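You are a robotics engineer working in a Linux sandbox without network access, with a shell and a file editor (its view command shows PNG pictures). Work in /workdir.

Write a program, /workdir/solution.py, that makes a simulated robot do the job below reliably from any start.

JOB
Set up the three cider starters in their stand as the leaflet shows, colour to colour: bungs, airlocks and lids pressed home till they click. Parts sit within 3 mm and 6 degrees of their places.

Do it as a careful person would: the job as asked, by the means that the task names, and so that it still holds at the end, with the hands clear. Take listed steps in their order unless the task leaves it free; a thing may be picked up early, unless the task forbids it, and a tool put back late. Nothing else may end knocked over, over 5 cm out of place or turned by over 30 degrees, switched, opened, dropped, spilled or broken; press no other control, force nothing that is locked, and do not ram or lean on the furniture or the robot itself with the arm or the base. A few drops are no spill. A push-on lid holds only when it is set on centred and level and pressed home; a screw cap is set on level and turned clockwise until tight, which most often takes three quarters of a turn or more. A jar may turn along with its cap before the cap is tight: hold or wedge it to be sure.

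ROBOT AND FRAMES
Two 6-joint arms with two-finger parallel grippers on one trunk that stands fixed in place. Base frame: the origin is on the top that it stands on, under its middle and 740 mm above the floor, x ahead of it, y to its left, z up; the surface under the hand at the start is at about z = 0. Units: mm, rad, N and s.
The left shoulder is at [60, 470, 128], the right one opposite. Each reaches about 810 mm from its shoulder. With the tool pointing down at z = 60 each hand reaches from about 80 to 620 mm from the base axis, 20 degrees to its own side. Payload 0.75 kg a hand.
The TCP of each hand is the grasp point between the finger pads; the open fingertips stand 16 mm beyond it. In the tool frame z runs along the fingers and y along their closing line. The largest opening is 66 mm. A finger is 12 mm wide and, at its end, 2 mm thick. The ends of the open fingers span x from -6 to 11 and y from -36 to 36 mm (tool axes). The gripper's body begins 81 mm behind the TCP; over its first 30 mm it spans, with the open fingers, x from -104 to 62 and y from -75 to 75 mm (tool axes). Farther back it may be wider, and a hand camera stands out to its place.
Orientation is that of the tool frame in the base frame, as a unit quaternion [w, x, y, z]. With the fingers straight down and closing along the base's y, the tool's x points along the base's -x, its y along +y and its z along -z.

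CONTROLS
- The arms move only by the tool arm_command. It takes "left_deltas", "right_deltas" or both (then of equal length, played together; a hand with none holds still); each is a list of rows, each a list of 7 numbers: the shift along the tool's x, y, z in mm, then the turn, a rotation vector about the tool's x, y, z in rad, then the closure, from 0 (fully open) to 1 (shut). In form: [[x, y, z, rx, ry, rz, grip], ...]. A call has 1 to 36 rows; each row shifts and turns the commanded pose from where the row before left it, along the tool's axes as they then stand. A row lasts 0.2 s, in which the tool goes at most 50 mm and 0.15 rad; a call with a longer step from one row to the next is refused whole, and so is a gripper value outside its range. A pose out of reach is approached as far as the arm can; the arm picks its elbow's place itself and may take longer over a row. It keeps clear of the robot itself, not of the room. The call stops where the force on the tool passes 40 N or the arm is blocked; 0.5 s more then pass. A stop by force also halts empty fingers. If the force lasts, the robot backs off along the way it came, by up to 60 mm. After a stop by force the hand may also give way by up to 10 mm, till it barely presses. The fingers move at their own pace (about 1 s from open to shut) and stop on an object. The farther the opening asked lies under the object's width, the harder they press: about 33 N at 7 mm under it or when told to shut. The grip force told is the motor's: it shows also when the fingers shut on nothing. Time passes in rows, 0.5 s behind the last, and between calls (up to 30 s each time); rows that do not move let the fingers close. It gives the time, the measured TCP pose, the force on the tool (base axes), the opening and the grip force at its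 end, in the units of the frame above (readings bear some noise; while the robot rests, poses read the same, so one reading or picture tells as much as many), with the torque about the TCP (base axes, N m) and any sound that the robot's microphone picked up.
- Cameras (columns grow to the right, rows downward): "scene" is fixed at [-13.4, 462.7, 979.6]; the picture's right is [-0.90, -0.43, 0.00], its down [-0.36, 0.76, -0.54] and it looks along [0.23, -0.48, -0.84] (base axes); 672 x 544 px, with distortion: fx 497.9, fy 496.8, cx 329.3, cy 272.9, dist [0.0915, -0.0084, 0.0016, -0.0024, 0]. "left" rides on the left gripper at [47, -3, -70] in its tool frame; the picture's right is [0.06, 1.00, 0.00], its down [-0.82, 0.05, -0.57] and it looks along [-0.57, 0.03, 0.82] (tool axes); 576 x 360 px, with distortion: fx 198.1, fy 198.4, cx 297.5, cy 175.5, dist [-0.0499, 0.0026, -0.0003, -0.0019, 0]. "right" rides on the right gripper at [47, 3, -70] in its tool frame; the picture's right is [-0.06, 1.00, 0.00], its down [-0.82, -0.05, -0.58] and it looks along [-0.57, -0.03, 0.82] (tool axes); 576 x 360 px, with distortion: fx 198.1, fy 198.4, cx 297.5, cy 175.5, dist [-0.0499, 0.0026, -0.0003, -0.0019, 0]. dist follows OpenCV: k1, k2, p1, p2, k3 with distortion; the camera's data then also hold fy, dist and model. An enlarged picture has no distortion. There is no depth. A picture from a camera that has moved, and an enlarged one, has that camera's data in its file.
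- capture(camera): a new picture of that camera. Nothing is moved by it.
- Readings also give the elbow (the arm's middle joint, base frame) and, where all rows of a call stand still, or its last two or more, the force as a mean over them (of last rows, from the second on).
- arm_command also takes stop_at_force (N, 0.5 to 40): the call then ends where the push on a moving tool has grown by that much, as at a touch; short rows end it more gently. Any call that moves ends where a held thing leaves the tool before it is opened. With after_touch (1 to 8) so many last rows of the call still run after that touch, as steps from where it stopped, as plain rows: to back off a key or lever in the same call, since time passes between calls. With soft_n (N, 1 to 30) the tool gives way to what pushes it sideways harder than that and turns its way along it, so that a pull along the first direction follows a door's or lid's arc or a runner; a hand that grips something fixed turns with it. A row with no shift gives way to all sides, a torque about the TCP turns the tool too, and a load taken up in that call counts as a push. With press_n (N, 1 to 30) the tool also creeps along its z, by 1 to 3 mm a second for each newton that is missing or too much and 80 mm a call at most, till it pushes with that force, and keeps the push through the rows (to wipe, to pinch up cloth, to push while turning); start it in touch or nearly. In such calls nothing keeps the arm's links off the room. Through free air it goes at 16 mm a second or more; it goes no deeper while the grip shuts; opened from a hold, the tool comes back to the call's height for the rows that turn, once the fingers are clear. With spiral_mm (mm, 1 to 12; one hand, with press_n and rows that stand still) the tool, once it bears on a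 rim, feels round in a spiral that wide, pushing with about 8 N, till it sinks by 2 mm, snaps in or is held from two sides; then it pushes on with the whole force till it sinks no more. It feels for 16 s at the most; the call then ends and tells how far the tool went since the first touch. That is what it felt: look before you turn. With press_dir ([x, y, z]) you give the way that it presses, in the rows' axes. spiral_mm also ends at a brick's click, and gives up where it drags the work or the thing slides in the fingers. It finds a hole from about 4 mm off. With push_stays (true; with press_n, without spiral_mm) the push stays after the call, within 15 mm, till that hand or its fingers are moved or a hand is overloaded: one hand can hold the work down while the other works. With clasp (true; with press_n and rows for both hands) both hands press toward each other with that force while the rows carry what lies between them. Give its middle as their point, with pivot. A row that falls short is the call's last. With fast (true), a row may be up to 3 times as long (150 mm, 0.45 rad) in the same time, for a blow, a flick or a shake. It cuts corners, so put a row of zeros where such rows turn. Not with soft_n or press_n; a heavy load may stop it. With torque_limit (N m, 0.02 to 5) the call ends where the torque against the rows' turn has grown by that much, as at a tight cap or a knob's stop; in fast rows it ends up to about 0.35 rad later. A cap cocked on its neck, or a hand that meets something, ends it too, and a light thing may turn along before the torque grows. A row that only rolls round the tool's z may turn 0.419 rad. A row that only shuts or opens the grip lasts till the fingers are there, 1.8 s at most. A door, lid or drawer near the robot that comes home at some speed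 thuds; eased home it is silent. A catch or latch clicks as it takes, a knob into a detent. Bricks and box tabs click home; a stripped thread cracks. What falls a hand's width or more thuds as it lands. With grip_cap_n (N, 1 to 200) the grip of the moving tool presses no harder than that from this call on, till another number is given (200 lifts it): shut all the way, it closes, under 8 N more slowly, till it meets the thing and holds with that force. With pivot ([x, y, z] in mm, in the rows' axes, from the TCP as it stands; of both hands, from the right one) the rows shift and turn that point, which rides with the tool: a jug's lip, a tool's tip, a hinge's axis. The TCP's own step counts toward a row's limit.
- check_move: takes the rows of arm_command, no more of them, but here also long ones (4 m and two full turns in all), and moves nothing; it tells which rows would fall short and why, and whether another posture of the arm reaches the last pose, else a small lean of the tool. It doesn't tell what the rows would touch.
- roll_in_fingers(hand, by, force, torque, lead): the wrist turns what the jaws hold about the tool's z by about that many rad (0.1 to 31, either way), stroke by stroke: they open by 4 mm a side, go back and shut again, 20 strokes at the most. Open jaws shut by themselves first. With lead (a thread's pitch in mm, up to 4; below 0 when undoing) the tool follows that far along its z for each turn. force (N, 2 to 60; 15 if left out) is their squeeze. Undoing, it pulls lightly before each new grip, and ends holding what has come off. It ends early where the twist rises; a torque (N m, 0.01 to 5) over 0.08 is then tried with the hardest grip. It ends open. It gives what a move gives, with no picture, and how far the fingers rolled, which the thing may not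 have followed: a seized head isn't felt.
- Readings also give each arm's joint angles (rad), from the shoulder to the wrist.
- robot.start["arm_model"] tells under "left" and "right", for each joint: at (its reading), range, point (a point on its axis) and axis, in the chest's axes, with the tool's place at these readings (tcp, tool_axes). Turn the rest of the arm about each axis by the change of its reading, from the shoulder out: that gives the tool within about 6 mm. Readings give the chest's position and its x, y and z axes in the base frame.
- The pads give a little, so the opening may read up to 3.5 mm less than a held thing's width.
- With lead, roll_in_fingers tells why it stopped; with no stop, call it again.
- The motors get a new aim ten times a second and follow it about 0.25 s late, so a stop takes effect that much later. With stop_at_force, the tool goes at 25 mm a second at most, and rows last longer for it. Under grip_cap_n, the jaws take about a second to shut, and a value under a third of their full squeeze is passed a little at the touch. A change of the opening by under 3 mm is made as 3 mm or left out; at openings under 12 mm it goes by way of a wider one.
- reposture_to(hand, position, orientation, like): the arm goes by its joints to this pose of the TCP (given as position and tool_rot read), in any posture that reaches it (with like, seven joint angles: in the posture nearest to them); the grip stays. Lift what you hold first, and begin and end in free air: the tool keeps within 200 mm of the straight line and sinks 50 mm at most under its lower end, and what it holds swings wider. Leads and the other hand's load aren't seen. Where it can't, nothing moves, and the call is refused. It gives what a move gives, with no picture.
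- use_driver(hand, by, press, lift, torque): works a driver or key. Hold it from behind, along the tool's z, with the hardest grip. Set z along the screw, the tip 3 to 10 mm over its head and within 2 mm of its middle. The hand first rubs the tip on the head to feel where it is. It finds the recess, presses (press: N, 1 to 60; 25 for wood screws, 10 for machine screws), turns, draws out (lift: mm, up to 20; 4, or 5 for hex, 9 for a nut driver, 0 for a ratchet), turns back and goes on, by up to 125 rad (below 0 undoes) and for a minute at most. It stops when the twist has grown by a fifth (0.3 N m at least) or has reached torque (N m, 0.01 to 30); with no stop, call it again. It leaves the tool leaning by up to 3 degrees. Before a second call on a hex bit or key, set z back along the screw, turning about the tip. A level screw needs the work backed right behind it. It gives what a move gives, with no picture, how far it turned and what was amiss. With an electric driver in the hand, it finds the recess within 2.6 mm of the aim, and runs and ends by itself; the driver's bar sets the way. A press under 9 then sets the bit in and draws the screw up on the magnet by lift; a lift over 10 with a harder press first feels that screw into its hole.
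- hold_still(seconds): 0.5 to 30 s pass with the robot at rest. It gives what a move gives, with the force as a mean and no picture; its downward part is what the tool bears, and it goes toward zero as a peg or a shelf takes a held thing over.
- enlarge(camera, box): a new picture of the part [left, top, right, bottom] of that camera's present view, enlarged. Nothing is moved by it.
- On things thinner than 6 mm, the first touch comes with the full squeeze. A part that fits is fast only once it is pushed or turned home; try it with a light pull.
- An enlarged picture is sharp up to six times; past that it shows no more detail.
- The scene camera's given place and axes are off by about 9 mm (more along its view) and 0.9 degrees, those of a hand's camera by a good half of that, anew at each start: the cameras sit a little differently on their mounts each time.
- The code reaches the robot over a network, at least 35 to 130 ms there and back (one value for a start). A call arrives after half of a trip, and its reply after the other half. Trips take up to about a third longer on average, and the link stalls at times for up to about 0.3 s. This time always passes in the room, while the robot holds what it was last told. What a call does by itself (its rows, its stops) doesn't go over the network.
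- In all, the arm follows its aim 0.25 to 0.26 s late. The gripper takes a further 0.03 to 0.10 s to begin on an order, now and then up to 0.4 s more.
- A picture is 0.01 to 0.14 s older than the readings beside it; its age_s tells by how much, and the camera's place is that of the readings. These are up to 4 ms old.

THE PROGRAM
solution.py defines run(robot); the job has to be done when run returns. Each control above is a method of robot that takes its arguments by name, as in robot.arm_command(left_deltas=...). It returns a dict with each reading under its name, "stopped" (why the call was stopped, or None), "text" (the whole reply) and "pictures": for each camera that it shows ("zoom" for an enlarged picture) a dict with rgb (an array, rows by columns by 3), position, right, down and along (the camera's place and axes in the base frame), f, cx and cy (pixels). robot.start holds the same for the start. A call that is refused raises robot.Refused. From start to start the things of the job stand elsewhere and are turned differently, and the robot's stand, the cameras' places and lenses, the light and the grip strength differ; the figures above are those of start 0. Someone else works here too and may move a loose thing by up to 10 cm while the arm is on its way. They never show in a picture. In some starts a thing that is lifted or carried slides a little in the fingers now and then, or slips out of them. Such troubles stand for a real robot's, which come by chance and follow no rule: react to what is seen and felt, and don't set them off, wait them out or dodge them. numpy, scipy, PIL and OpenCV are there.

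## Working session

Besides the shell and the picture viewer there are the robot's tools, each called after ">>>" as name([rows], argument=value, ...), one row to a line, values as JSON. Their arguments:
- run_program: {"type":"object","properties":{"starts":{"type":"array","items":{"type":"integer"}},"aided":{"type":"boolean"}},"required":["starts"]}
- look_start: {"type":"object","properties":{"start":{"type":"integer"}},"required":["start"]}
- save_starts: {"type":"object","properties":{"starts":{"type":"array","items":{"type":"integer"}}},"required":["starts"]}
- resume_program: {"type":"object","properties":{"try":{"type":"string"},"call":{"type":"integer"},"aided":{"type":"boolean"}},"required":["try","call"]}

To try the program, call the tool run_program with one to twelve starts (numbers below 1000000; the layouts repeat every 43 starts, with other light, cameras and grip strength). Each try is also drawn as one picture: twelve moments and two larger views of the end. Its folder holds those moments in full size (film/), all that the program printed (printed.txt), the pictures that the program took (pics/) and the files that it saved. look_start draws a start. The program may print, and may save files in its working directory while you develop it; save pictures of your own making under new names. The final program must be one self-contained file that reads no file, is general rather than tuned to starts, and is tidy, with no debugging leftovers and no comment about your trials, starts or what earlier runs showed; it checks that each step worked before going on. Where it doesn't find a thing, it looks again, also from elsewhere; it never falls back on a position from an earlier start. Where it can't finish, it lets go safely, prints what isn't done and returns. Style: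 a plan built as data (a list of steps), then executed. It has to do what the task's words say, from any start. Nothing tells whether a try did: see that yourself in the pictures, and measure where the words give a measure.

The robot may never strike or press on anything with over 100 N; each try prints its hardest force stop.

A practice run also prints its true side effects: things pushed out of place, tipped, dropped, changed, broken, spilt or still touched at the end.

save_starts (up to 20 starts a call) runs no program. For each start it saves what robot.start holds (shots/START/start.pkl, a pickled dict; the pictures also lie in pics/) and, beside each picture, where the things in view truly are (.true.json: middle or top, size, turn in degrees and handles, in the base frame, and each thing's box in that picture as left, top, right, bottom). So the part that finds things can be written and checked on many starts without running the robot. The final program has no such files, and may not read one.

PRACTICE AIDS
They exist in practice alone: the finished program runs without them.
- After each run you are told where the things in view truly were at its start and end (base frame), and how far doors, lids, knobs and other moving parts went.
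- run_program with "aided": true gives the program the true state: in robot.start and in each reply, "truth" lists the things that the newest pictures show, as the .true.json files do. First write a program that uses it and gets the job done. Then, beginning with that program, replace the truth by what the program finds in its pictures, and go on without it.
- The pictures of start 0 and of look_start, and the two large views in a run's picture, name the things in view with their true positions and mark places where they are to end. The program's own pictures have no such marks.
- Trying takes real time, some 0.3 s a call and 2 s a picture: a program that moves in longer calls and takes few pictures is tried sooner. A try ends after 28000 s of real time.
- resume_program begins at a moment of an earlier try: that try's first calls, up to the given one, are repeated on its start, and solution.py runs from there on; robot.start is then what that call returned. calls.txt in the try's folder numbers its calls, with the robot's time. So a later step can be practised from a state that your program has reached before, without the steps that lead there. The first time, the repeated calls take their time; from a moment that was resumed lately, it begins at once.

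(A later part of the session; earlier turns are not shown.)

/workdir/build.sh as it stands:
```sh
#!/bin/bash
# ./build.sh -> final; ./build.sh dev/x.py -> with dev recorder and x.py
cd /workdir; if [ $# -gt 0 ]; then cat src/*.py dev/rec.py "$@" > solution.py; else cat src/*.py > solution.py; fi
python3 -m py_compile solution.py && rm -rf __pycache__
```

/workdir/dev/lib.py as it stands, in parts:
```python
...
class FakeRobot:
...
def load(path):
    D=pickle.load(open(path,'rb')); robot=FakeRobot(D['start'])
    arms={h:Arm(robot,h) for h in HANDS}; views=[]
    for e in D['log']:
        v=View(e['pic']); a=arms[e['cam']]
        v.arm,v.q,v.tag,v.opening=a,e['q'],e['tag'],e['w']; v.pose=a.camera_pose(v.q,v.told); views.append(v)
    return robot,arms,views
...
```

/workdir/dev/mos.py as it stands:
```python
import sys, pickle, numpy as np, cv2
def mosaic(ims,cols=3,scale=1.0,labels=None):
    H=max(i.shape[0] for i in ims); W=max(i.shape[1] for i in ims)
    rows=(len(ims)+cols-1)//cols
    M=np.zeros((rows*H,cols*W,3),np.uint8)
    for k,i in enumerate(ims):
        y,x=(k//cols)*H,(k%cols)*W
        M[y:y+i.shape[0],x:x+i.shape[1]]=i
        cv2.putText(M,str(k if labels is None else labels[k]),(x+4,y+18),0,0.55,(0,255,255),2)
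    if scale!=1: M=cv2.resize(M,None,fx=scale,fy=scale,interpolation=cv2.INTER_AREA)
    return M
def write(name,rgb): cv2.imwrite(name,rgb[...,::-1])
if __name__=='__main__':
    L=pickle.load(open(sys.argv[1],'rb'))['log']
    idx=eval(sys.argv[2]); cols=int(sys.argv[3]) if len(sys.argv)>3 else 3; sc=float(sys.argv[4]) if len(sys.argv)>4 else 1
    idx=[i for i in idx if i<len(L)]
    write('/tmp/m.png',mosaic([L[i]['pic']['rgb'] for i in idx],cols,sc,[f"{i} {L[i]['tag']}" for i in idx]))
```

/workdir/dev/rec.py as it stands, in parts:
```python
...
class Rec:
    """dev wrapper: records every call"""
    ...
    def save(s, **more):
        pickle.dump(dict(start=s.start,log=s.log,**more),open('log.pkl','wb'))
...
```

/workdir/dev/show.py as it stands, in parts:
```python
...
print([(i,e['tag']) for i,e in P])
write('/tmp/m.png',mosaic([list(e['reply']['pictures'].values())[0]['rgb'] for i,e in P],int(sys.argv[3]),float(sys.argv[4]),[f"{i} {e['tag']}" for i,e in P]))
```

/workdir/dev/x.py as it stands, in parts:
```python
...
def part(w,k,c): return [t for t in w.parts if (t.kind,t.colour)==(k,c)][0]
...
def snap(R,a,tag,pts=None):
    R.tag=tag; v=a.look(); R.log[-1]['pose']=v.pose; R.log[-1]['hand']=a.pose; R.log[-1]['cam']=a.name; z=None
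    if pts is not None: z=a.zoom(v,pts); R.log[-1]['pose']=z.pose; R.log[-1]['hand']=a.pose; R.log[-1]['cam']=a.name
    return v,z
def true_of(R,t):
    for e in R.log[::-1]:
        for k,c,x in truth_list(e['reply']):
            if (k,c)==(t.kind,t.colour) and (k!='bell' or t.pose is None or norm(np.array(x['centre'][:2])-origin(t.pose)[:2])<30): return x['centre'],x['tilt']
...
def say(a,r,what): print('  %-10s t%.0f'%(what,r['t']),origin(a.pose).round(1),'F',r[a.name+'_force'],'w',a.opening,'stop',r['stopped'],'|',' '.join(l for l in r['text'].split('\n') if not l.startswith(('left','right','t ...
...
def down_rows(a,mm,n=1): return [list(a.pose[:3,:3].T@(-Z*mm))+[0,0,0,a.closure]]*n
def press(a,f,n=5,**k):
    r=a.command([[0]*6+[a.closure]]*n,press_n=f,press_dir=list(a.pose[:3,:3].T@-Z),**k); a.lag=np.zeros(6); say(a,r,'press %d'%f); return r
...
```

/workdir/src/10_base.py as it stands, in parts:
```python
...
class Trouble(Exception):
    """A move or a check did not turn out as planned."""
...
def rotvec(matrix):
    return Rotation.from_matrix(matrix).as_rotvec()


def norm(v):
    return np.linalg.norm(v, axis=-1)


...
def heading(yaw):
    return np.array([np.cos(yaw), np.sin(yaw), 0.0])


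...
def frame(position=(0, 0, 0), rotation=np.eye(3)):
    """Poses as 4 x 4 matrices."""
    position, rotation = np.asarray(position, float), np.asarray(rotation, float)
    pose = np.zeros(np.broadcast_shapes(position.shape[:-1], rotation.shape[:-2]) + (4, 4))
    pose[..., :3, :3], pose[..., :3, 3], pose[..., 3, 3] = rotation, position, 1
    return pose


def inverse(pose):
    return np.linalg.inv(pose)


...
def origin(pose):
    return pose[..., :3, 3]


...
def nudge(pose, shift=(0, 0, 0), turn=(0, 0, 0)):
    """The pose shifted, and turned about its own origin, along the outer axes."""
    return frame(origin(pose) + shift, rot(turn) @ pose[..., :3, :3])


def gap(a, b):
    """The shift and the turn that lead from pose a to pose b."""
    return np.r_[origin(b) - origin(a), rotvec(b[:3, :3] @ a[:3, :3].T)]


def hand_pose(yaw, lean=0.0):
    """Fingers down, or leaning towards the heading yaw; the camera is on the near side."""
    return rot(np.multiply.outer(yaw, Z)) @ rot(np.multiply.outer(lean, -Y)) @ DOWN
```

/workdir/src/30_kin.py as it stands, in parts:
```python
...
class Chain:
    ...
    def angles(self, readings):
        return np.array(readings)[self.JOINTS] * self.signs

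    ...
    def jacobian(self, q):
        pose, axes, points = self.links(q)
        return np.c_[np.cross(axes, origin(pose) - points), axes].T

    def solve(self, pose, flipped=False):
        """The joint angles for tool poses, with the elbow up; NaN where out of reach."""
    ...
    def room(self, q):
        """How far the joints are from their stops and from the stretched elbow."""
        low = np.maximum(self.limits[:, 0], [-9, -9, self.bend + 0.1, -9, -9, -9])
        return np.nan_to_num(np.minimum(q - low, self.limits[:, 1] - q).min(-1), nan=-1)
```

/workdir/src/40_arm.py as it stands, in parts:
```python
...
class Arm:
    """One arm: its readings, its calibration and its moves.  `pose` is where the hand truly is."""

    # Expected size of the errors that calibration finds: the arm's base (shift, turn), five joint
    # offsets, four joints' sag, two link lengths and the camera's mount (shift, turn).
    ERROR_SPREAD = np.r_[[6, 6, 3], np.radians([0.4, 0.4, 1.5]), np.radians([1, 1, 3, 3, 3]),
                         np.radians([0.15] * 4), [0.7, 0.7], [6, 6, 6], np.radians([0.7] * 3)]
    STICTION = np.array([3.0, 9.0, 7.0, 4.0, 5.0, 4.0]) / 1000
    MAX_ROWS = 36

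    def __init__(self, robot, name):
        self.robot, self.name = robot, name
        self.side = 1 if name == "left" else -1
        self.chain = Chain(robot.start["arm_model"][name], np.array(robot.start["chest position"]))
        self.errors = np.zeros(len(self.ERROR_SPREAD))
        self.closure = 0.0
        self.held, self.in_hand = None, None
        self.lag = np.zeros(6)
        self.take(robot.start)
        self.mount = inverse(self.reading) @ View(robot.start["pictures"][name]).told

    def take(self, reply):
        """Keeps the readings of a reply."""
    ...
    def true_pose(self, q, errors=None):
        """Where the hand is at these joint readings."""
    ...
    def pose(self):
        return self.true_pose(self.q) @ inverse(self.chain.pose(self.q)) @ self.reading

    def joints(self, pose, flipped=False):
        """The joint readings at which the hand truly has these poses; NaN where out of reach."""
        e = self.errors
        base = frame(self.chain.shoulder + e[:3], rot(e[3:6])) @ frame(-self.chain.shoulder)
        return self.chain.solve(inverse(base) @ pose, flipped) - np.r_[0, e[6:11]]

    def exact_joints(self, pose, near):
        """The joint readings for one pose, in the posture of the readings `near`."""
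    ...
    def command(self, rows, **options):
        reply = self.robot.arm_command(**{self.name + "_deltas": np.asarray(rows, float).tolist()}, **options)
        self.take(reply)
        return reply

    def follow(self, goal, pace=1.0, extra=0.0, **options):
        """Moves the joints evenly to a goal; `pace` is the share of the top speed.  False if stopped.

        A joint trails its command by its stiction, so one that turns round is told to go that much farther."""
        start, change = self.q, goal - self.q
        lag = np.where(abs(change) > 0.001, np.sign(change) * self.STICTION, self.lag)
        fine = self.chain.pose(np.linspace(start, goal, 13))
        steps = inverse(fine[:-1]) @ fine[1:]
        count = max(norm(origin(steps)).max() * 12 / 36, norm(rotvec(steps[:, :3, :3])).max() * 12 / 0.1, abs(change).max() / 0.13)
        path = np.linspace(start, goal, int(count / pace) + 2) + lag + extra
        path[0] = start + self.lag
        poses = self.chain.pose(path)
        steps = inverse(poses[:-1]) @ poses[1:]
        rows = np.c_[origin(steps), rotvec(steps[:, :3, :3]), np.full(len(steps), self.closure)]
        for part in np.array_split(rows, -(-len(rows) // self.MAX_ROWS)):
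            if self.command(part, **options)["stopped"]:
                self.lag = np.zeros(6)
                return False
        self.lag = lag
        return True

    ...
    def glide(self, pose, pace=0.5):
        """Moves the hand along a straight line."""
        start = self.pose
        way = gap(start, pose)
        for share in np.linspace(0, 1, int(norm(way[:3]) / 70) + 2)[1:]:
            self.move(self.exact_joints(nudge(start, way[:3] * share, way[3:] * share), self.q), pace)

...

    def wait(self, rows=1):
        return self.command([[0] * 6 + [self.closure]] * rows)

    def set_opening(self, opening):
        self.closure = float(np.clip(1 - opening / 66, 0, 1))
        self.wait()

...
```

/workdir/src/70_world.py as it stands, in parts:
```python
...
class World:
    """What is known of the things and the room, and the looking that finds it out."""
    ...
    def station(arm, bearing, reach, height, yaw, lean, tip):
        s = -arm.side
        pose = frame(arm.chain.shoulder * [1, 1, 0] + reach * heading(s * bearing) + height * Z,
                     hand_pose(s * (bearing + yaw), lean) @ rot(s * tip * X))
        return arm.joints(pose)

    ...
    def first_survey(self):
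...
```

```bash
cd /workdir && cat > dev/e8.py <<'E'
def run(robot):
    D=pickle.load(open('/workdir/runs/013_start6/log.pkl','rb'))
    now=robot.start
    class Rp:
        start=D['start']; i=0; Refused=Exception
        def __getattr__(s,name):
            def f(**k):
                s.i+=1; return D['log'][s.i-1]['reply']
            return f
    w=World(Rp()); w.first_survey()
    R=Rec(robot); R.start=D['start']
    for a in w.arms: a.robot=R; a.take(now); a.closure=1-a.opening/66
    try:
        a=w.arms[0]
        for P in ([330,380,200],[560,380,200]):
            R.tag='re'
            q0=a.chain.solve(frame(P,hand_pose(-.3,0.)))
            C=a.chain.pose(q0); x,y,z,ww=Rotation.from_matrix(C[:3,:3]).as_quat()
            r=R.reposture_to(hand='left',position=[float(v) for v in P],orientation=[ww,x,y,z]); a.take(r); print('reposture',r['t'],gap(C,a.reading),(a.q-q0)*1000)
            R.log[-1].update(c=q0,q=a.q)
            amp=np.array([14,30,24,16,16,16])/1000; per=np.array([28,44,36,24,32,20])
            for k in range(1,67):
                c=q0+amp*(2/np.pi)*np.arcsin(np.sin(2*np.pi*k/per))
                if k>60: c=last
                last=c
                N=a.chain.pose(c); d=inverse(C)@N; C=N
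                R.tag='st'; a.command([list(origin(d))+list(rotvec(d[:3,:3]))+[a.closure]]); R.log[-1].update(c=c,q=a.q)
        a=w.arms[1]; R.tag='press'
        a.set_opening(18)
        H=frame(np.array([240.6,20.3,144+16+6])-hand_pose(1.3)@[2.7,0,0],hand_pose(1.3)); a.glide(nudge(H,10*Z)); a.glide(H); print(gap(a.pose,H))
        t=part(w,'bung','red')
        snap(R,a,'pre')
        for f in (4,10,20,30,30):
            r=press(a,f,8); print(r['text'][-200:]); snap(R,a,'press'); print(true_of(R,t),true_of(R,part(w,'bottle','red')))
        for k in range(3): say(a,a.wait(3),'wait')
        for k in range(8): say(a,a.command(down_rows(a,-6)),'up')
        snap(R,a,'post'); print(true_of(R,t))
    finally: R.save()
E
./build.sh dev/x.py dev/e8.py
```

```text
(no output)
```

>>> resume_program(try="013_start6", call=165, aided=true)

```text
start 6: the program ran to its end; ended at 335 s after 160 calls; force stops 0; side effects: none; picture: runs/014_start6/film.png
truly, at the start (base frame, mm): bottle stand middle [329.0, 21.0, 16.0], turned 177.0 degrees; yellow starter bottle middle [382.0, 321.0, 61.0], turned 145.0 degrees; float bell middle [492.0, -284.0, 17.0], turned -53.0 degrees; green starter bottle middle [95.0, 321.0, 61.0], turned -167.0 degrees; float bell middle [206.0, -206.0, 17.0], turned 150.0 degrees; red starter bottle middle [292.0, 432.0, 61.0], turned -15.0 degrees; float bell middle [181.0, -252.0, 17.0], turned -84.0 degrees; yellow bung middle [418.0, 470.0, 13.0], turned 113.0 degrees; yellow airlock middle [314.0, -192.0, 17.0], turned -110.0 degrees; yellow airlock lid middle [33.0, -182.0, 6.0], turned -73.0 degrees; green bung middle [187.0, 305.0, 13.0], turned 34.0 degrees; green airlock middle [393.0, -113.0, 17.0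], turned -84.0 degrees; green airlock lid middle [475.0, -109.0, 6.0], turned -77.0 degrees; red bung middle [181.0, -82.0, 13.0], turned 133.0 degrees; red airlock middle [314.0, -495.0, 17.0], turned 59.0 degrees; red airlock lid middle [264.0, -285.0, 6.0], turned -36.0 degrees
truly, at the end (base frame, mm): bottle stand middle [329.0, 21.0, 16.0], turned 176.0 degrees; yellow starter bottle middle [382.0, 321.0, 61.0], turned 145.0 degrees; float bell middle [492.0, -284.0, 17.0], turned -53.0 degrees; green starter bottle middle [95.0, 321.0, 61.0], turned -167.0 degrees; float bell middle [206.0, -206.0, 17.0], turned 150.0 degrees; red starter bottle middle [234.0, 24.0, 69.0], turned -80.0 degrees; float bell middle [181.0, -252.0, 17.0], turned -84.0 degrees; yellow bung middle [418.0, 470.0, 13.0], turned 113.0 degrees; yellow airlock middle [314.0, -192.0, 17.0], turned -110.0 degrees; yellow airlock lid middle [33.0, -182.0, 6.0], turned -73.0 degrees; green bung middle [187.0, 305.0, 13.0], turned 34.0 degrees; green airlock middle [393.0, -113.0, 17.0], turned -84.0 degrees; green airlock lid middle [475.0, -109.0, 6.0], turned -77.0 degrees; red bung middle [234.0, 24.0, 131.0], turned 56.0 degrees; red airlock middle [314.0, -495.0, 17.0], turned 59.0 degrees; red airlock lid middle [264.0, -285.0, 6.0], turned -36.0 degrees
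.4] w 17.8 stop None | 
_elbow: [135.0, -254.8, 332.1]
right joints allow a turn about the tool's z of: [2.967, -2.967]
chest position: [0.1, 0.0, 128.1]
chest axes: [[1.0, 0.0, 0.0001], [0.0, 1.0, 0.0], [-0.0001, 0.0, 1.0]]
([233.0, 24.0, 132.0], 0) ([233.0, 24.0, 69.0], 0)
  press 10   t318 [242.6  23.8 161.4] F [4.4, 13.6, 15.3] w 17.8 stop None | 
_elbow: [133.9, -256.9, 335.0]
right joints allow a turn about the tool's z of: [2.967, -2.967]
chest position: [0.1, 0.0, 128.1]
chest axes: [[1.0, 0.0, 0.0001], [0.0, 1.0, 0.0], [-0.0001, 0.0, 1.0]]
([233.0, 24.0, 132.0], 0) ([233.0, 24.0, 69.0], 0)
  press 20   t320 [241.9  23.8 160.6] F [1.6, 8.2, 24.4] w 17.8 stop None | heard: snap
.0, -265.0, 342.9]
right joints allow a turn about the tool's z of: [2.967, -2.967]
chest position: [0.1, 0.0, 128.1]
chest axes: [[1.0, 0.0, 0.0002], [0.0, 1.0, 0.0], [-0.0002, 0.0, 1.0]]
heard: snap
([233.0, 24.0, 131.0], 0) ([233.0, 24.0, 69.0], 0)
  press 30   t322 [241.8  24.1 160.9] F [1.8, 7.6, 37.8] w 17.8 stop None | 
_elbow: [128.9, -270.0, 349.2]
right joints allow a turn about the tool's z of: [2.967, -2.967]
chest position: [0.1, 0.0, 128.1]
chest axes: [[1.0, 0.0, 0.0003], [0.0, 1.0, 0.0], [-0.0003, 0.0, 1.0]]
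([233.0, 25.0, 131.0], 0) ([233.0, 25.0, 69.0], 0)
  press 30   t325 [241.8  24.  160.9] F [0.6, 5.7, 34.8] w 17.8 stop None | 
_elbow: [128.9, -270.9, 348.9]
right joints allow a turn about the tool's z of: [2.967, -2.967]
chest position: [0.1, 0.0, 128.1]
chest axes: [[1.0, 0.0, 0.0003], [0.0, 1.0, 0.0], [-0.0003, 0.0, 1.0]]
([233.0, 25.0, 131.0], 0) ([233.0, 25.0, 69.0], 0)
  wait       t326 [242.   24.  160.9] F [-0.2, 6.6, 35.7] w 17.8 stop None | 
  wait       t327 [242.   24.  160.9] F [1.6, 4.7, 34.2] w 17.8 stop None | 
  wait       t329 [242.1  24.  160.9] F [-0.4, 4.8, 34.0] w 17.8 stop None | 
  up         t329 [242.1  23.9 160.8] F [-5.3, -14.1, 17.3] w 17.8 stop None | 
  up         t330 [242.2  23.9 160.7] F [-5.4, -11.5, 13.6] w 17.8 stop None | 
  up         t331 [242.4  24.2 160.6] F [-4.6, -11.1, 9.5] w 17.8 stop None | 
  up         t332 [242.8  24.  160.5] F [-4.8, -11.1, 5.7] w 17.8 stop None | 
  up         t333 [242.7  23.7 160.4] F [-5.4, -13.3, 0.3] w 17.8 stop None | 
  up         t333 [242.4  22.8 160.5] F [-6.6, -17.0, -5.2] w 17.8 stop None | 
  up         t334 [242.7  23.5 165.5] F [-5.1, -17.2, -5.4] w 17.8 stop None | 
  up         t335 [242.7  23.3 171.3] F [-5.8, -17.1, -6.4] w 17.8 stop None | 
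([234.0, 24.0, 131.0], 0)
```

```bash
cd /workdir; head -8 runs/014_start6/printed.txt; cat > /tmp/a.py <<'E'
exec(open('/workdir/dev/lib.py').read())
D=pickle.load(open('/workdir/runs/014_start6/log.pkl','rb')); L=D['log']
print([ (e['reply'].keys()) for e in L if 'snap' in e['reply'].get('text','')][0])
a=Arm(FakeRobot(D['start']),'left')
S=[e for e in L if 'c' in e]
for blk in (S[:67],S[67:]):
    c=np.array([e['c'] for e in blk]); q=np.array([e['q'] for e in blk]); q0=c[0]
    W=np.array([np.r_[np.array(e['reply']['left_force'])/1000,e['reply']['left_moment']] for e in blk])
    tau=np.array([a.chain.jacobian(qq).T@w for qq,w in zip(q,W)])
    print(q0)
    for k in range(0,67,1): print(k,((c[k]-q0)*1000).round(0),((c[k]-q[k])*1000).round(1),tau[k].round(2))
    lag=c-q
    for j in range(6):
        A=np.c_[lag[1:,j],np.ones(66)]; s=np.linalg.lstsq(A,tau[1:,j],rcond=None)[0]; print(j,s,(tau[1:,j]-A@s).std(),tau[1:,j].std())
    break
E
python3 /tmp/a.py
```

```text
reposture 200.6 [-0.9   2.4   1.1   0.    0.01 -0.  ] [ 6.33 -1.58 -2.17  1.02 10.    9.54]
reposture 255.8 [-1.6  -1.   -6.    0.01  0.01  0.  ] [-3.92  0.52 19.39  3.64 -7.59 -4.26]
[-1.02 -0.88  1.84  0.01 -0.   -0.  ]
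  press 4    t316 [242.6  23.8 161.3] F [5.8, 15.4, 13.4] w 17.8 stop None | 
_elbow: [135.0, -254.8, 332.1]
right joints allow a turn about the tool's z of: [2.967, -2.967]
chest position: [0.1, 0.0, 128.1]
chest axes: [[1.0, 0.0, 0.0001], [0.0, 1.0, 0.0], [-0.0001, 0.0, 1.0]]
dict_keys(['stopped', 'text', 't', 'left_position', 'left_tool_rot', 'left_force', 'left_mean force', 'left_moment', 'left_gripper_width', 'left_finger_force', 'left_joint angles', 'left_elbow', 'right_position', 'right_tool_rot', 'right_force', 'right_mean force', 'right_moment', 'right_gripper_width', 'right_finger_force', 'right_joint angles', 'right_elbow', "right joints allow a turn about the tool's z of", 'chest position', 'chest axes', 'heard', 'truth', 'pictures'])
[-0.32 -0.24  1.92  0.    1.46 -0.02]
0 [0. 0. 0. 0. 0. 0.] [ -6.3   1.6   2.2  -1.  -10.   -9.5] [-0.33 -0.59 -0.49 -0.16  0.36  0.02]
1 [2. 3. 3. 3. 2. 3.] [-2.   3.2  2.5  1.7 -4.6 -4. ] [ 0.03 -0.65 -0.9   0.04  0.05  0.03]
2 [4. 5. 5. 5. 4. 6.] [ 1.4  0.1  4.   3.4 -1.9  0.7] [-0.1  -0.92 -0.82 -0.19  0.03 -0.06]
3 [ 6.  8.  8.  8.  6. 10.] [ 1.5  2.7  4.7 -1.6 -1.1  2.9] [ 0.2  -0.94 -1.24  0.13 -0.43  0.03]
4 [ 8. 11. 11. 11.  8. 13.] [ 5.4  5.5 -2.2 -1.5  1.9  8.3] [ 0.03 -1.17 -1.14 -0.04  0.04  0.01]
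5 [10. 14. 13. 13. 10. 16.] [4.1 3.5 1.2 0.1 1.7 8.3] [-0.51 -1.05 -0.71 -0.47  0.02 -0.07]
6 [12. 16. 16. 16. 12. 13.] [ 3.2  5.1 -0.6 -0.3  2.7  2.6] [-0.18 -0.94 -1.25 -0.14 -0.44 -0.  ]
7 [14. 19. 19. 13. 14. 10.] [ 1.3  4.4 -0.5  2.1  3.5 -3.1] [-0.17 -1.06 -1.23 -0.   -0.29  0.03]
8 [12. 22. 21. 11. 16.  6.] [ 3.1  2.9 -2.2 -2.4  3.4  8. ] [ 0.06 -0.83 -0.63 -0.   -0.07  0.02]
9 [10. 25. 24.  8. 14.  3.] [ 4.6  0.5  0.4 -3.1 -3.2  8. ] [-0.16 -0.45  0.17 -0.05  0.13  0.  ]
10 [ 8. 27. 21.  5. 12.  0.] [ 0.7 -1.9 -2.2 -3.  -5.7  2.7] [ 0.18 -0.37  0.2   0.16  0.52 -0.  ]
11 [ 6. 30. 19.  3. 10. -3.] [ 0.9  1.1 -5.  -6.2 -3.9  1.8] [ 0.13 -0.67  0.5   0.13  1.02  0.02]
12 [ 4. 27. 16.  0.  8. -6.] [-0.1 -2.5 -8.3  1.1 -2.7 -1.8] [-0.33  0.42  2.01 -0.21  1.19 -0.03]
13 [  2.  25.  13.  -3.   6. -10.] [-1.8 -4.8 -8.7  0.  -5.2 -6.9] [0.42 0.57 2.54 0.39 1.16 0.02]
14 [  0.  22.  11.  -5.   4. -13.] [ -2.9  -7.9 -10.2  -0.7  -5.6  -1.6] [0.39 0.33 1.46 0.38 0.89 0.03]
15 [ -2.  19.   8.  -8.   2. -16.] [ -4.  -10.5 -10.1  -0.   -5.8  -4. ] [0.31 0.69 1.99 0.31 0.84 0.03]
16 [ -4.  16.   5. -11.   0. -13.] [ -4.  -14.6 -11.    0.7  -3.6   0.4] [0.34 0.43 0.3  0.32 0.18 0.02]
17 [ -6.  14.   3. -13.  -2. -10.] [  1.  -16.1 -14.7  -2.6  -1.8   2.8] [0.13 1.11 1.71 0.09 0.5  0.04]
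18 [ -8.  11.   0. -16.  -4.  -6.] [  1.2 -18.5  -7.3  -3.   -3.6   1.9] [-0.03  1.12  1.83  0.02  0.19 -0.04]
19 [-10.   8.  -3. -13.  -6.  -3.] [ -3.  -21.7  -7.1   1.   -5.7   0.9] [0.34 1.05 1.33 0.24 0.25 0.03]
20 [-12.   5.  -5. -11.  -8.  -0.] [ -3.4 -25.   -8.1   0.7  -3.3   1.8] [-0.22  1.1  -0.23 -0.21 -0.63 -0.  ]
21 [-14.   3.  -8.  -8. -10.   3.] [ -4.6 -27.   -8.7   2.6  -4.2   1.9] [ 0.18  1.22  0.87  0.06 -0.09 -0.03]
22 [-12.   0. -11.  -5. -12.   6.] [ -2.2 -28.9  -7.   -1.8  -6.5   4.5] [ 0.35  1.48  1.05  0.18 -0.25  0.01]
23 [-10.  -3. -13.  -3. -14.  10.] [ -0.3 -30.6  -4.5   1.7  -8.4  -0.7] [ 0.01  1.7   1.07 -0.1  -0.57 -0.04]
24 [ -8.  -5. -16.  -0. -16.  13.] [  0.1 -32.8  -4.    3.7 -10.2   3. ] [-0.21  1.32  0.99 -0.19 -0.24 -0.04]
25 [ -6.  -8. -19.   3. -14.  16.] [  3.6 -31.2  -6.8  -2.9  -5.9   6.8] [ 0.3   1.27  0.27  0.16 -0.41  0.  ]
26 [ -4. -11. -21.   5. -12.  13.] [  6.  -33.   -9.4  -0.6  -2.9   4. ] [-0.14  1.57  0.9  -0.15 -0.29  0.  ]
27 [ -2. -14. -24.   8. -10.  10.] [ -0.6 -28.7  -7.5   2.4  -2.1  -1.5] [-0.29  1.08  0.1  -0.23 -0.57 -0.01]
28 [  0. -16. -21.  11.  -8.   6.] [ -0.4 -29.1  -6.8   2.4   3.   -6.2] [-0.27  0.83 -0.67 -0.25 -0.95 -0.02]
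29 [  2. -19. -19.  13.  -6.   3.] [  0.9 -28.8  -3.8   4.7   3.5  -6.1] [-0.48  0.63 -1.38 -0.35 -1.35  0.03]
30 [  4. -22. -16.  16.  -4.   0.] [  3.6 -27.9  -1.6   2.7   5.7  -4.3] [-0.47 -0.03 -2.98 -0.36 -2.11 -0.01]
31 [  6. -25. -13.  13.  -2.  -3.] [  4.  -27.8  -1.   -1.9   6.6  -4.5] [-0.07 -0.03 -2.97 -0.06 -1.99  0.01]
32 [  8. -27. -11.  11.   0.  -6.] [  4.8 -28.3  -1.1  -2.3   7.5  -5.3] [-0.4  -0.21 -3.13 -0.18 -2.09  0.03]
33 [ 10. -30.  -8.   8.   2. -10.] [  5.7 -30.    0.7  -4.    3.4   0.5] [-0.28 -0.04 -2.87 -0.06 -2.08  0.04]
34 [ 12. -27.  -5.   5.   4. -13.] [  8.8 -25.5  -0.   -7.9   2.6   2.5] [-0.01  0.01 -1.88  0.14 -1.47  0.06]
35 [ 14. -25.  -3.   3.   6. -16.] [  2.2 -23.1   1.7  -1.6   1.4  -0.1] [-0.16 -0.33 -2.58 -0.09 -1.69 -0.05]
36 [ 12. -22.   0.   0.   8. -13.] [  0.3 -21.2   0.7  -3.2   2.    3.1] [ 0.27 -0.13 -2.56  0.25 -1.61  0.02]
37 [ 10. -19.   3.  -3.  10. -10.] [ -2.4 -16.9  -3.8  -3.    4.1   1. ] [-0.06 -0.1  -2.21  0.   -1.25 -0.01]
38 [  8. -16.   5.  -5.  12.  -6.] [ -1.5 -15.7  -0.5  -6.5   0.6   5.2] [ 0.2  -0.34 -1.11  0.16 -0.6  -0.04]
39 [  6. -14.   8.  -8.  14.  -3.] [ -1.7 -11.5   0.8  -1.2   3.9   1.4] [-0.05 -0.66 -1.87  0.04 -0.99  0.02]
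40 [  4. -11.  11. -11.  16.  -0.] [-1.2 -9.1  3.4 -3.   0.4  2.8] [ 0.28 -0.48 -0.72  0.21 -0.4  -0.01]
41 [  2.  -8.  13. -13.  14.   3.] [ 2.2 -7.2  3.4 -6.8 -2.4  7.5] [ 0.33 -0.91 -1.54  0.23 -0.13 -0.01]
42 [  0.  -5.  16. -16.  12.   6.] [-0.5 -3.4 -0.4 -1.6  2.3  3.2] [-0.08 -1.17 -1.5  -0.02  0.08 -0.01]
43 [ -2.  -3.  19. -13.  10.  10.] [-1.8 -1.7  1.9  1.4 -0.3  4.8] [ 0.45 -1.01 -1.26  0.25 -0.17 -0.03]
44 [ -4.  -0.  21. -11.   8.  13.] [-3.6  1.5  0.   4.6 -2.2  6.1] [ 0.1  -0.82 -0.29 -0.02  0.62 -0.02]
45 [-6.  3. 24. -8.  6. 16.] [ 0.1 -2.7  3.6 -0.2 -1.4  7.9] [ 0.23 -0.79 -0.73  0.14  0.33 -0.03]
46 [-8.  5. 21. -5.  4. 13.] [-2.4 -3.1  0.1  3.2 -3.4  4.1] [ 0.04 -0.33  0.54  0.07  0.77 -0.02]
47 [-10.   8.  19.  -3.   2.  10.] [ 0.1 -0.1 -3.  -0.7 -2.3 -0.1] [ 0.18 -0.37  0.78  0.01  1.06 -0.08]
48 [-12.  11.  16.  -0.   0.   6.] [-2.1 -1.1 -4.2  1.9 -2.  -3.4] [ 0.02 -0.38  0.4  -0.02  0.73  0.02]
49 [-14.  14.  13.   3.  -2.   3.] [ 0.1  2.2 -7.3 -2.2  0.6 -1.5] [ 0.43 -0.56  0.4   0.28  0.91  0.03]
50 [-12.  16.  11.   5.  -4.   0.] [  1.9   4.2 -10.2   0.4  -0.4  -3. ] [-0.25  0.19  1.97 -0.1   1.27  0.05]
51 [-10.  19.   8.   8.  -6.  -3.] [  3.    3.4 -13.6  -2.4  -1.2  -0.1] [ 0.13  0.48  2.58  0.    1.6  -0.01]
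52 [-8. 22.  5. 11. -8. -6.] [  6.9   0.5 -13.6  -1.3  -2.5  -1.2] [-0.08  0.61  2.65 -0.1   1.58 -0.02]
53 [ -6.  25.   3.  13. -10. -10.] [  6.2   1.2 -15.6  -1.3   0.3   1.3] [-0.13  0.39  3.03 -0.16  1.98  0.01]
54 [ -4.  27.   0.  16. -12. -13.] [  5.1   1.7 -17.    0.9   1.4  -2.6] [-0.03  0.06  2.6  -0.    1.92  0.  ]
55 [ -2.  30.  -3.  13. -14. -16.] [  5.2  -0.7 -11.5  -2.1  -1.6  -5.8] [-0.18  0.53  2.9  -0.06  1.72  0.02]
56 [  0.  27.  -5.  11. -16. -13.] [  6.2  -3.6 -10.6  -3.6  -2.8   0.2] [-0.5   0.68  2.73 -0.25  1.24  0.08]
57 [  2.  25.  -8.   8. -14. -10.] [  7.8  -5.4 -10.4  -6.9  -0.8   5.1] [-0.12  0.63  2.24 -0.06  0.77 -0.01]
58 [  4.  22. -11.   5. -12.  -6.] [ 3.5 -9.4 -7.1 -3.8 -2.2 -0.8] [-0.2   0.54  1.7  -0.11  0.56 -0.  ]
59 [  6.  19. -13.   3. -10.  -3.] [  2.8 -12.1  -6.7  -2.5  -2.7   1.1] [-0.24  0.68  1.98 -0.08  0.56 -0.04]
60 [  8.  16. -16.   0.  -8.  -0.] [  3.  -15.   -8.8  -3.2  -0.6   0.3] [-0.17  0.68  0.71 -0.11  0.09 -0.05]
61 [  8.  16. -16.   0.  -8.  -0.] [  3.  -14.   -9.2  -3.5   0.6   2.3] [-0.18  0.37  0.58 -0.06  0.2  -0.04]
62 [  8.  16. -16.   0.  -8.  -0.] [  2.9 -14.2  -8.6  -3.5   0.3   2.2] [-0.3   0.71  0.92 -0.14  0.18 -0.04]
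63 [  8.  16. -16.   0.  -8.  -0.] [  2.8 -14.5  -8.   -3.5  -0.    2.1] [-0.4   0.49  0.48 -0.24  0.   -0.02]
64 [  8.  16. -16.   0.  -8.  -0.] [  1.7 -14.7  -7.1  -3.5  -0.7   1. ] [-0.33  0.62  0.7  -0.2   0.07 -0.03]
65 [  8.  16. -16.   0.  -8.  -0.] [  1.6 -14.9  -6.5  -3.5  -1.    0.8] [-0.02  0.24  0.36  0.04  0.14 -0.02]
66 [  8.  16. -16.   0.  -8.  -0.] [  1.6 -14.9  -6.3  -3.5  -1.3   0.8] [-0.21  0.61  0.44 -0.12 -0.07 -0.04]
0 [-39.04   0.02] 0.219802539809276 0.2513863453732397
1 [-40.96  -0.33] 0.5854398046767597 0.7661958669228485
2 [-245.2    -1.05] 0.9870959711180819 1.6233150135297723
3 [-15.    -0.03] 0.1772888086025554 0.18218098165875868
4 [-137.02   -0.1 ] 0.8454473549917659 0.9695731581430954
5 [-2.21 -0.  ] 0.030700273402597355 0.03181594580193946
```

```bash
cd /workdir && cat > /tmp/a.py <<'E'
exec(open('/workdir/dev/lib.py').read())
D=pickle.load(open('/workdir/runs/014_start6/log.pkl','rb')); L=D['log']
a=Arm(FakeRobot(D['start']),'left')
S=[e for e in L if 'c' in e]
im=np.full((1000,1500,3),255,np.uint8)
for b,blk in enumerate((S[:67],S[67:])):
    c=np.array([e['c'] for e in blk]); q=np.array([e['q'] for e in blk]); q0=c[0]
    raw=np.array([a.chain.angles(e['reply']['left_joint angles']) for e in blk])
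    for j in range(6):
        ox,oy=(j%3)*500+20,(b*2+j//3)*250+125
        for v,col in ((c,(0,0,0)),(q,(0,0,255)),(raw,(0,160,0))):
            P=np.c_[ox+np.arange(67)*7,oy-(v[:,j]-q0[j])*1000*(3.5 if j in(1,2) else 6)].astype(np.int32)
            cv2.polylines(im,[P],False,col,1,cv2.LINE_AA)
        cv2.putText(im,'blk%d j%d'%(b,j),(ox,oy-105),0,.5,(0,0,0))
cv2.imwrite('/tmp/m.png',im)
print([e['reply'].get('heard') for e in L if 'heard' in e['reply']])
print([round(e['reply']['t'],1) for e in S[:8]])
E
python3 /tmp/a.py
```

```text
['snap']
[200.6, 201.4, 202.2, 203.0, 203.8, 204.6, 205.4, 206.3]
```

View /tmp/m.png

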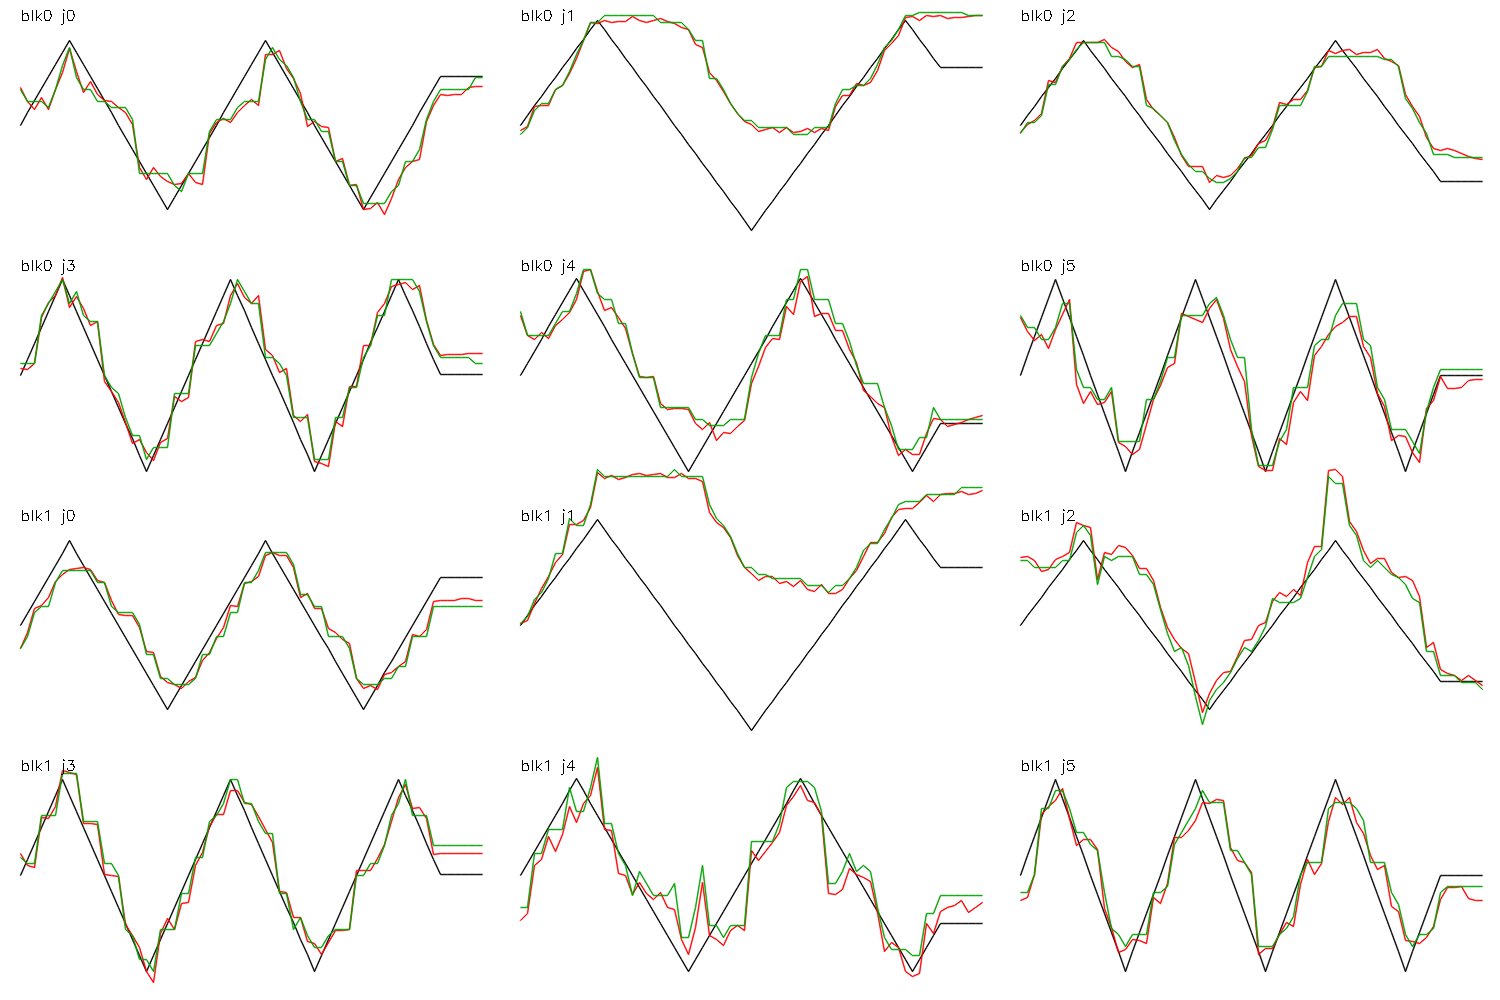

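```bash
cd /workdir && cat > /tmp/a.py <<'E'
exec(open('/workdir/dev/lib.py').read())
D=pickle.load(open('/workdir/runs/014_start6/log.pkl','rb')); L=D['log']
a=Arm(FakeRobot(D['start']),'left')
S=[e for e in L if 'c' in e]
blk=S[67:]
c=np.array([e['c'] for e in blk]); raw=np.array([a.chain.angles(e['reply']['left_joint angles']) for e in blk])
for k in range(1,52): 
    r=blk[k]['reply']; w,x,y,z=r['left_tool_rot']; P=frame(r['left_position'],Rotation.from_quat([x,y,z,w]).as_matrix())
    g=gap(a.chain.pose(c[k]),P)
    print(k,(np.diff(c,axis=0)[k-1]*1000).round(0).astype(int),(np.diff(raw,axis=0)[k-1]*1000).round(0).astype(int),g[:3].round(1),(g[3:]*1000).round(0),r['t'])
E
python3 /tmp/a.py
```

```text
1 [2 3 3 3 2 3] [ 2  2  0 -1  0  0] [-1.3 -1.6 -4.2] [0. 7. 4.] 256.6
2 [2 3 3 3 2 3] [ 4  5 -2  0  9  3] [-1.7 -1.1 -4.3] [-2. 12.  4.] 257.4
3 [2 3 3 3 2 3] [ 1  2  0  8  0 11] [-0.5 -1.1 -3.2] [ 3.  6. -3.] 258.2
4 [2 3 3 3 2 3] [0 4 0 0 4 0] [-0.6 -1.9 -3.1] [-0.  7. -2.] 259.0
5 [2 3 3 3 2 3] [4 7 0 0 0 3] [ 0.3 -1.8 -3.8] [-1.  3.  1.] 259.8
6 [ 2  3  3  3  2 -3] [2 0 2 7 0 0] [ 0.5 -1.6 -3. ] [ 2.  2. -5.] 260.7
7 [ 2  3  3 -3  2 -3] [ 0 10  0  0  7 -3] [ 0.4 -1.7 -5.5] [ 5.  8. -4.] 261.6
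8 [-2  3  3 -3  2 -3] [ 0 -2  8  0 -4 -4] [ 0.5 -0.2 -5.8] [ 7.  6. -1.] 262.4
9 [-2  3  3 -3 -2 -3] [ 0  0  2 -8  0  0] [-0.  -0.1 -3.9] [ 2.  7. -3.] 263.2
10 [-2  3 -3 -3 -2 -3] [ 0  6 -3  0  4 -2] [-0.8  1.4 -5. ] [ 5. 13. -4.] 264.0
11 [-2  3 -3 -3 -2 -3] [ -2  10 -14   0   5  -1] [ 0.3  1.9 -5.1] [ 8. 15. -5.] 264.8
12 [-2 -3 -3 -3 -2 -3] [  0  -2   8  -7 -11  -7] [ 0.3  1.6 -8.8] [ 3. 18.  2.] 265.6
13 [-2 -3 -3 -3 -2 -3] [-4  0 -1  0  0 -6] [ -0.2   1.6 -11.1] [ 7. 25.  2.] 266.4
14 [-2 -3 -3 -3 -2 -3] [-1  0  1 -2 -5 -1] [  0.1   2.  -13.5] [10. 26.  3.] 267.2
15 [-2 -3 -3 -3 -2 -3] [ 0  0  0 -9 -2 -2] [ -0.4   1.9 -15.8] [ 6. 34. -0.] 268.1
16 [-2 -3 -3 -3 -2  3] [ 0  0  0 -1 -5  2] [  0.3   2.9 -17.8] [ 7. 37.  4.] 268.9
17 [-2 -3 -3 -3 -2  3] [-2  0 -5 -4  4  0] [ -0.1   3.1 -18.9] [ 9. 42.  7.] 269.7
18 [-2 -3 -3 -3 -2  3] [-5  0  0  0 -2  0] [ -0.6   2.  -20.9] [ 9. 48.  9.] 270.6
19 [-2 -3 -3  3 -2  3] [ 0  0 -3 -2 -2  7] [ -0.4   2.  -22.2] [ 5. 52.  5.] 271.4
20 [-2 -3 -3  3 -2  3] [-4  0 -7  7  0  0] [ -0.    2.  -22.4] [11. 52.  8.] 272.2
21 [-2 -3 -3  3 -2  3] [ 0  0 -7  0  0  1] [  0.8   2.3 -22.3] [10. 50.  9.] 273.0
22 [ 2 -3 -3  3 -2  3] [-1  2 -5  0  2  7] [  0.4   0.3 -23.6] [ 7. 54.  2.] 273.8
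23 [ 2 -3 -3  3 -2  3] [ 0 -2  1  6 -9  2] [  1.2  -0.9 -25.6] [ 8. 55.  2.] 274.6
24 [ 2 -3 -3  3 -2  3] [ 0  0 -5  0  0  2] [  1.   -1.9 -26.6] [ 6. 57.  3.] 275.4
25 [ 2 -3 -3  3  2  3] [ 1  0 -9  6  5  2] [  1.7  -1.9 -26.4] [ 9. 56.  4.] 276.2
26 [ 2 -3 -3  3  2 -3] [ 4  0 -8  0  7  3] [  1.7  -1.7 -25.6] [ 9. 58. -2.] 277.2
27 [ 2 -3 -3  3  2 -3] [  0  -8   7   6 -10  -2] [  2.4  -1.8 -24.9] [ 9. 49. -5.] 278.0
28 [ 2 -3  3  3  2 -3] [ 3 -4  3  1  0  0] [  2.8  -1.8 -25.1] [ 8. 47. -9.] 278.8
29 [ 2 -3  3  3  2 -3] [ 0 -2  2  2 -2  0] [  3.5  -2.5 -25.5] [  5.  46. -12.] 279.6
30 [ 2 -3  3  3  2 -3] [ 4 -3  3  4  2 -8] [  4.   -1.5 -24.7] [ 6. 44. -6.] 280.4
31 [ 2 -3  3 -3  2 -3] [ 0 -5  4  0  0  0] [  3.8  -2.  -24. ] [ 8. 42. -9.] 281.2
32 [ 2 -3  3 -3  2 -3] [ 5 -4  3 -4  0 -2] [  4.2  -1.  -24. ] [ 8. 39. -9.] 282.0
33 [ 2 -3  3 -3  2 -3] [ 0  0 -1  0 14 -2] [  2.3  -1.  -23.9] [ 12.  49. -12.] 282.8
34 [ 2  3  3 -3  2 -3] [  2  -2   3  -3   0 -12] [  2.4  -1.5 -21.8] [11. 42. -3.] 283.6
35 [ 2  3  3 -3  2 -3] [ 3  0  4 -2  0  0] [  2.7  -0.7 -20.4] [11. 38. -5.] 284.4
36 [-2  3  3 -3  2  3] [ 0 -1  8  0  0  0] [  2.3   0.8 -20. ] [12. 39.  0.] 285.1
37 [-2  3  3 -3  2  3] [  0   0  -1 -10   3   2] [  1.9   0.5 -17.7] [ 6. 34.  2.] 285.9
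38 [-2  3  3 -3  2  3] [0 0 0 0 6 1] [  2.    2.  -15.4] [ 8. 30.  6.] 286.8
39 [-2  3  3 -3  2  3] [-2  0  0 -6  1  2] [  1.9   1.7 -13.2] [ 5. 25.  9.] 287.8
40 [-2  3  3 -3  2  3] [-5  0  1  2  0  7] [  2.3   0.6 -11.2] [ 7. 19.  3.] 288.6
41 [-2  3  3 -3 -2  3] [ 0 -2  6 -3  0  2] [  1.2   1.9 -10.6] [ 6. 20.  4.] 289.4
42 [-2  3  3 -3 -2  3] [-2  0  6 -2 -1  0] [ 0.4  2.3 -9.5] [ 9. 20. 10.] 290.1
43 [-2  3  3  3 -2  3] [ 0  0  2  0 -4  0] [ 0.8  2.3 -8.2] [ 3. 18. 12.] 290.9
44 [-2  3  3  3 -2  3] [ -5  -2  21   2 -12   9] [ -0.6   1.7 -11.2] [ 3. 20.  7.] 291.8
45 [-2  3  3  3 -2  3] [ 0  2 -2  1  0  1] [-0.7  2.3 -9.2] [ 2. 17.  8.] 292.8
46 [-2  3 -3  3 -2 -3] [0 0 0 0 2 0] [-1.5  2.3 -8.5] [-0. 19.  6.] 293.6
47 [-2  3 -3  3 -2 -3] [ -2   2 -12   0   3   0] [-0.8  2.4 -5.8] [-4. 16.  3.] 294.4
48 [-2  3 -3  3 -2 -3] [-5  3 -3  9 -3 -1] [-1.1  2.  -5.4] [ 4. 15.  1.] 295.2
49 [-2  3 -3  3 -2 -3] [-1  5 -7  0  1 -2] [-1.   1.5 -5.4] [ 1. 15. -1.] 296.0
50 [ 2  3 -3  3 -2 -3] [ 0  2 -2  2 -1 -7] [-1.2  0.3 -5.7] [-1. 18. -2.] 296.8
51 [ 2  3 -3  3 -2 -3] [ 0  0  2  0 -6  0] [-1.7 -1.1 -5.4] [-2. 16. -6.] 297.6
```

```bash
cd /workdir && python3 - <<'E'
import re
s=open('src/40_arm.py').read()
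s=s.replace('''    STICTION = np.array([3.0, 9.0, 7.0, 4.0, 5.0, 4.0]) / 1000
''','''    # Each joint's stiffness (N mm/rad), how far it sags, and how far it trails its command before it moves.
    STIFFNESS = np.array([43, 265, 227, 10.4, 37, 10.4]) * 1000
    SAG = np.array([0, 19, 6, 0, 1, 0]) / 1000
    STICTION = np.array([3.2, 13, 4.5, 1.5, 2, 2]) / 1000
''')
i=s.index('    def follow('); j=s.index('    def wait(')
s=s[:i]+'''    def follow(self, change, pace=1.0, push=None):
        """Turns the joints evenly by `change`; `pace` is the share of the top speed.  False if stopped.

        The command leads each joint by its stiction and, in touch with something, by what the force `push` takes."""
        start, slack = self.q, np.clip(self.lead, -self.STICTION, self.STICTION)
        lead = np.where(abs(change) > 0.0006, np.sign(change) * self.STICTION, slack)
        load = 0 if push is None else self.chain.jacobian(start)[:3].T @ push / self.STIFFNESS
        ends = start + self.lead - slack + lead, start + change + lead + load
        fine = self.chain.pose(np.linspace(*ends, 13))
        steps = inverse(fine[:-1]) @ fine[1:]
        count = max(norm(origin(steps)).max() * 12 / 36, norm(rotvec(steps[:, :3, :3])).max() * 12 / 0.1, abs(change).max() / 0.13)
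        path = np.linspace(*ends, int(count / pace) + 2)
        path[0] = start + self.lead
        poses = self.chain.pose(path - self.SAG)
        steps = inverse(poses[:-1]) @ poses[1:]
        rows = np.c_[origin(steps), rotvec(steps[:, :3, :3]), np.full(len(steps), self.closure)]
        for part in np.array_split(rows, -(-len(rows) // self.MAX_ROWS)):
            if self.command(part)["stopped"]:
                self.lead = np.zeros(6)
                return False
        self.lead = lead if push is None else path[-1] - self.q
        return True

    def move(self, goal, pace=1.0):
        if not self.follow(goal - self.q, pace):
            raise Trouble("the %s hand met something" % self.name)

    def glide(self, pose, pace=0.5):
        """Moves the hand along a straight line."""
        start = self.pose
        way = gap(start, pose)
        for share in np.linspace(0, 1, int(norm(way[:3]) / 70) + 2)[1:]:
            self.move(self.exact_joints(nudge(start, way[:3] * share, way[3:] * share), self.q), pace)

    def shift(self, way, pace=0.3, push=None):
        """Shifts the hand without turning it."""
        return self.follow(self.exact_joints(nudge(self.true_pose(self.q), way), self.q) - self.q, pace, push)

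    def settle(self, pose, tolerance=0.7, tries=6):
        """Brings the hand straight above or below a pose nearby.  Gives the miss in mm."""
        for _ in range(tries):
            miss = (origin(pose) - origin(self.pose)) * [1, 1, 0]
            if norm(miss) < tolerance:
                break
            self.shift(miss)
        return norm((origin(pose) - origin(self.pose))[:2])

'''+s[j:]
s=s.replace("self.lag = np.zeros(6)\n        self.take","self.lead = np.zeros(6)\n        self.take")
open('src/40_arm.py','w').write(s)
E
cat > dev/e9.py <<'E'
def run(robot):
    R=Rec(robot); w=World(R); rng=np.random.default_rng(1)
    try:
      for a in w.arms:
        a.move(w.station(a,*w.PARK))
        for k in range(7):
            b=rng.uniform(.2,.9); s=-a.side
            H=frame(a.chain.shoulder*[1,1,0]+rng.uniform(260,500)*heading(s*b)+rng.uniform(190,230)*Z,hand_pose(s*b+rng.uniform(-1,1),rng.choice([0,0,.4,.95])))
            q=a.joints(nudge(H,50*Z))
            if not a.chain.room(q)>.1 or abs(q[4])<.3: continue
            a.move(q); out=[gap(nudge(H,50*Z),a.pose)[:3]]
            a.glide(nudge(H,20*Z)); out.append(gap(nudge(H,20*Z),a.pose)[:3])
            for h in (10,4):
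                a.shift(origin(H)+h*Z-origin(a.pose)); out.append(gap(nudge(H,h*Z),a.pose)[:3])
            tr=[]
            for _ in range(6):
                tr.append(round(a.settle(H,.6,1),1))
                if tr[-1]<.6: break
            out.append(gap(nudge(H,4*Z),a.pose)[:3])
            a.shift(-16*Z); out.append(gap(nudge(H,-12*Z),a.pose)[:3])
            print(' '.join(str(o.round(1)) for o in out),np.array(tr),(gap(H,a.pose)[3:]*1000).round(0))
        a.move(w.station(a,*w.PARK))
    finally: R.save()
E
./build.sh dev/x.py dev/e9.py
```

```text
(no output)
```

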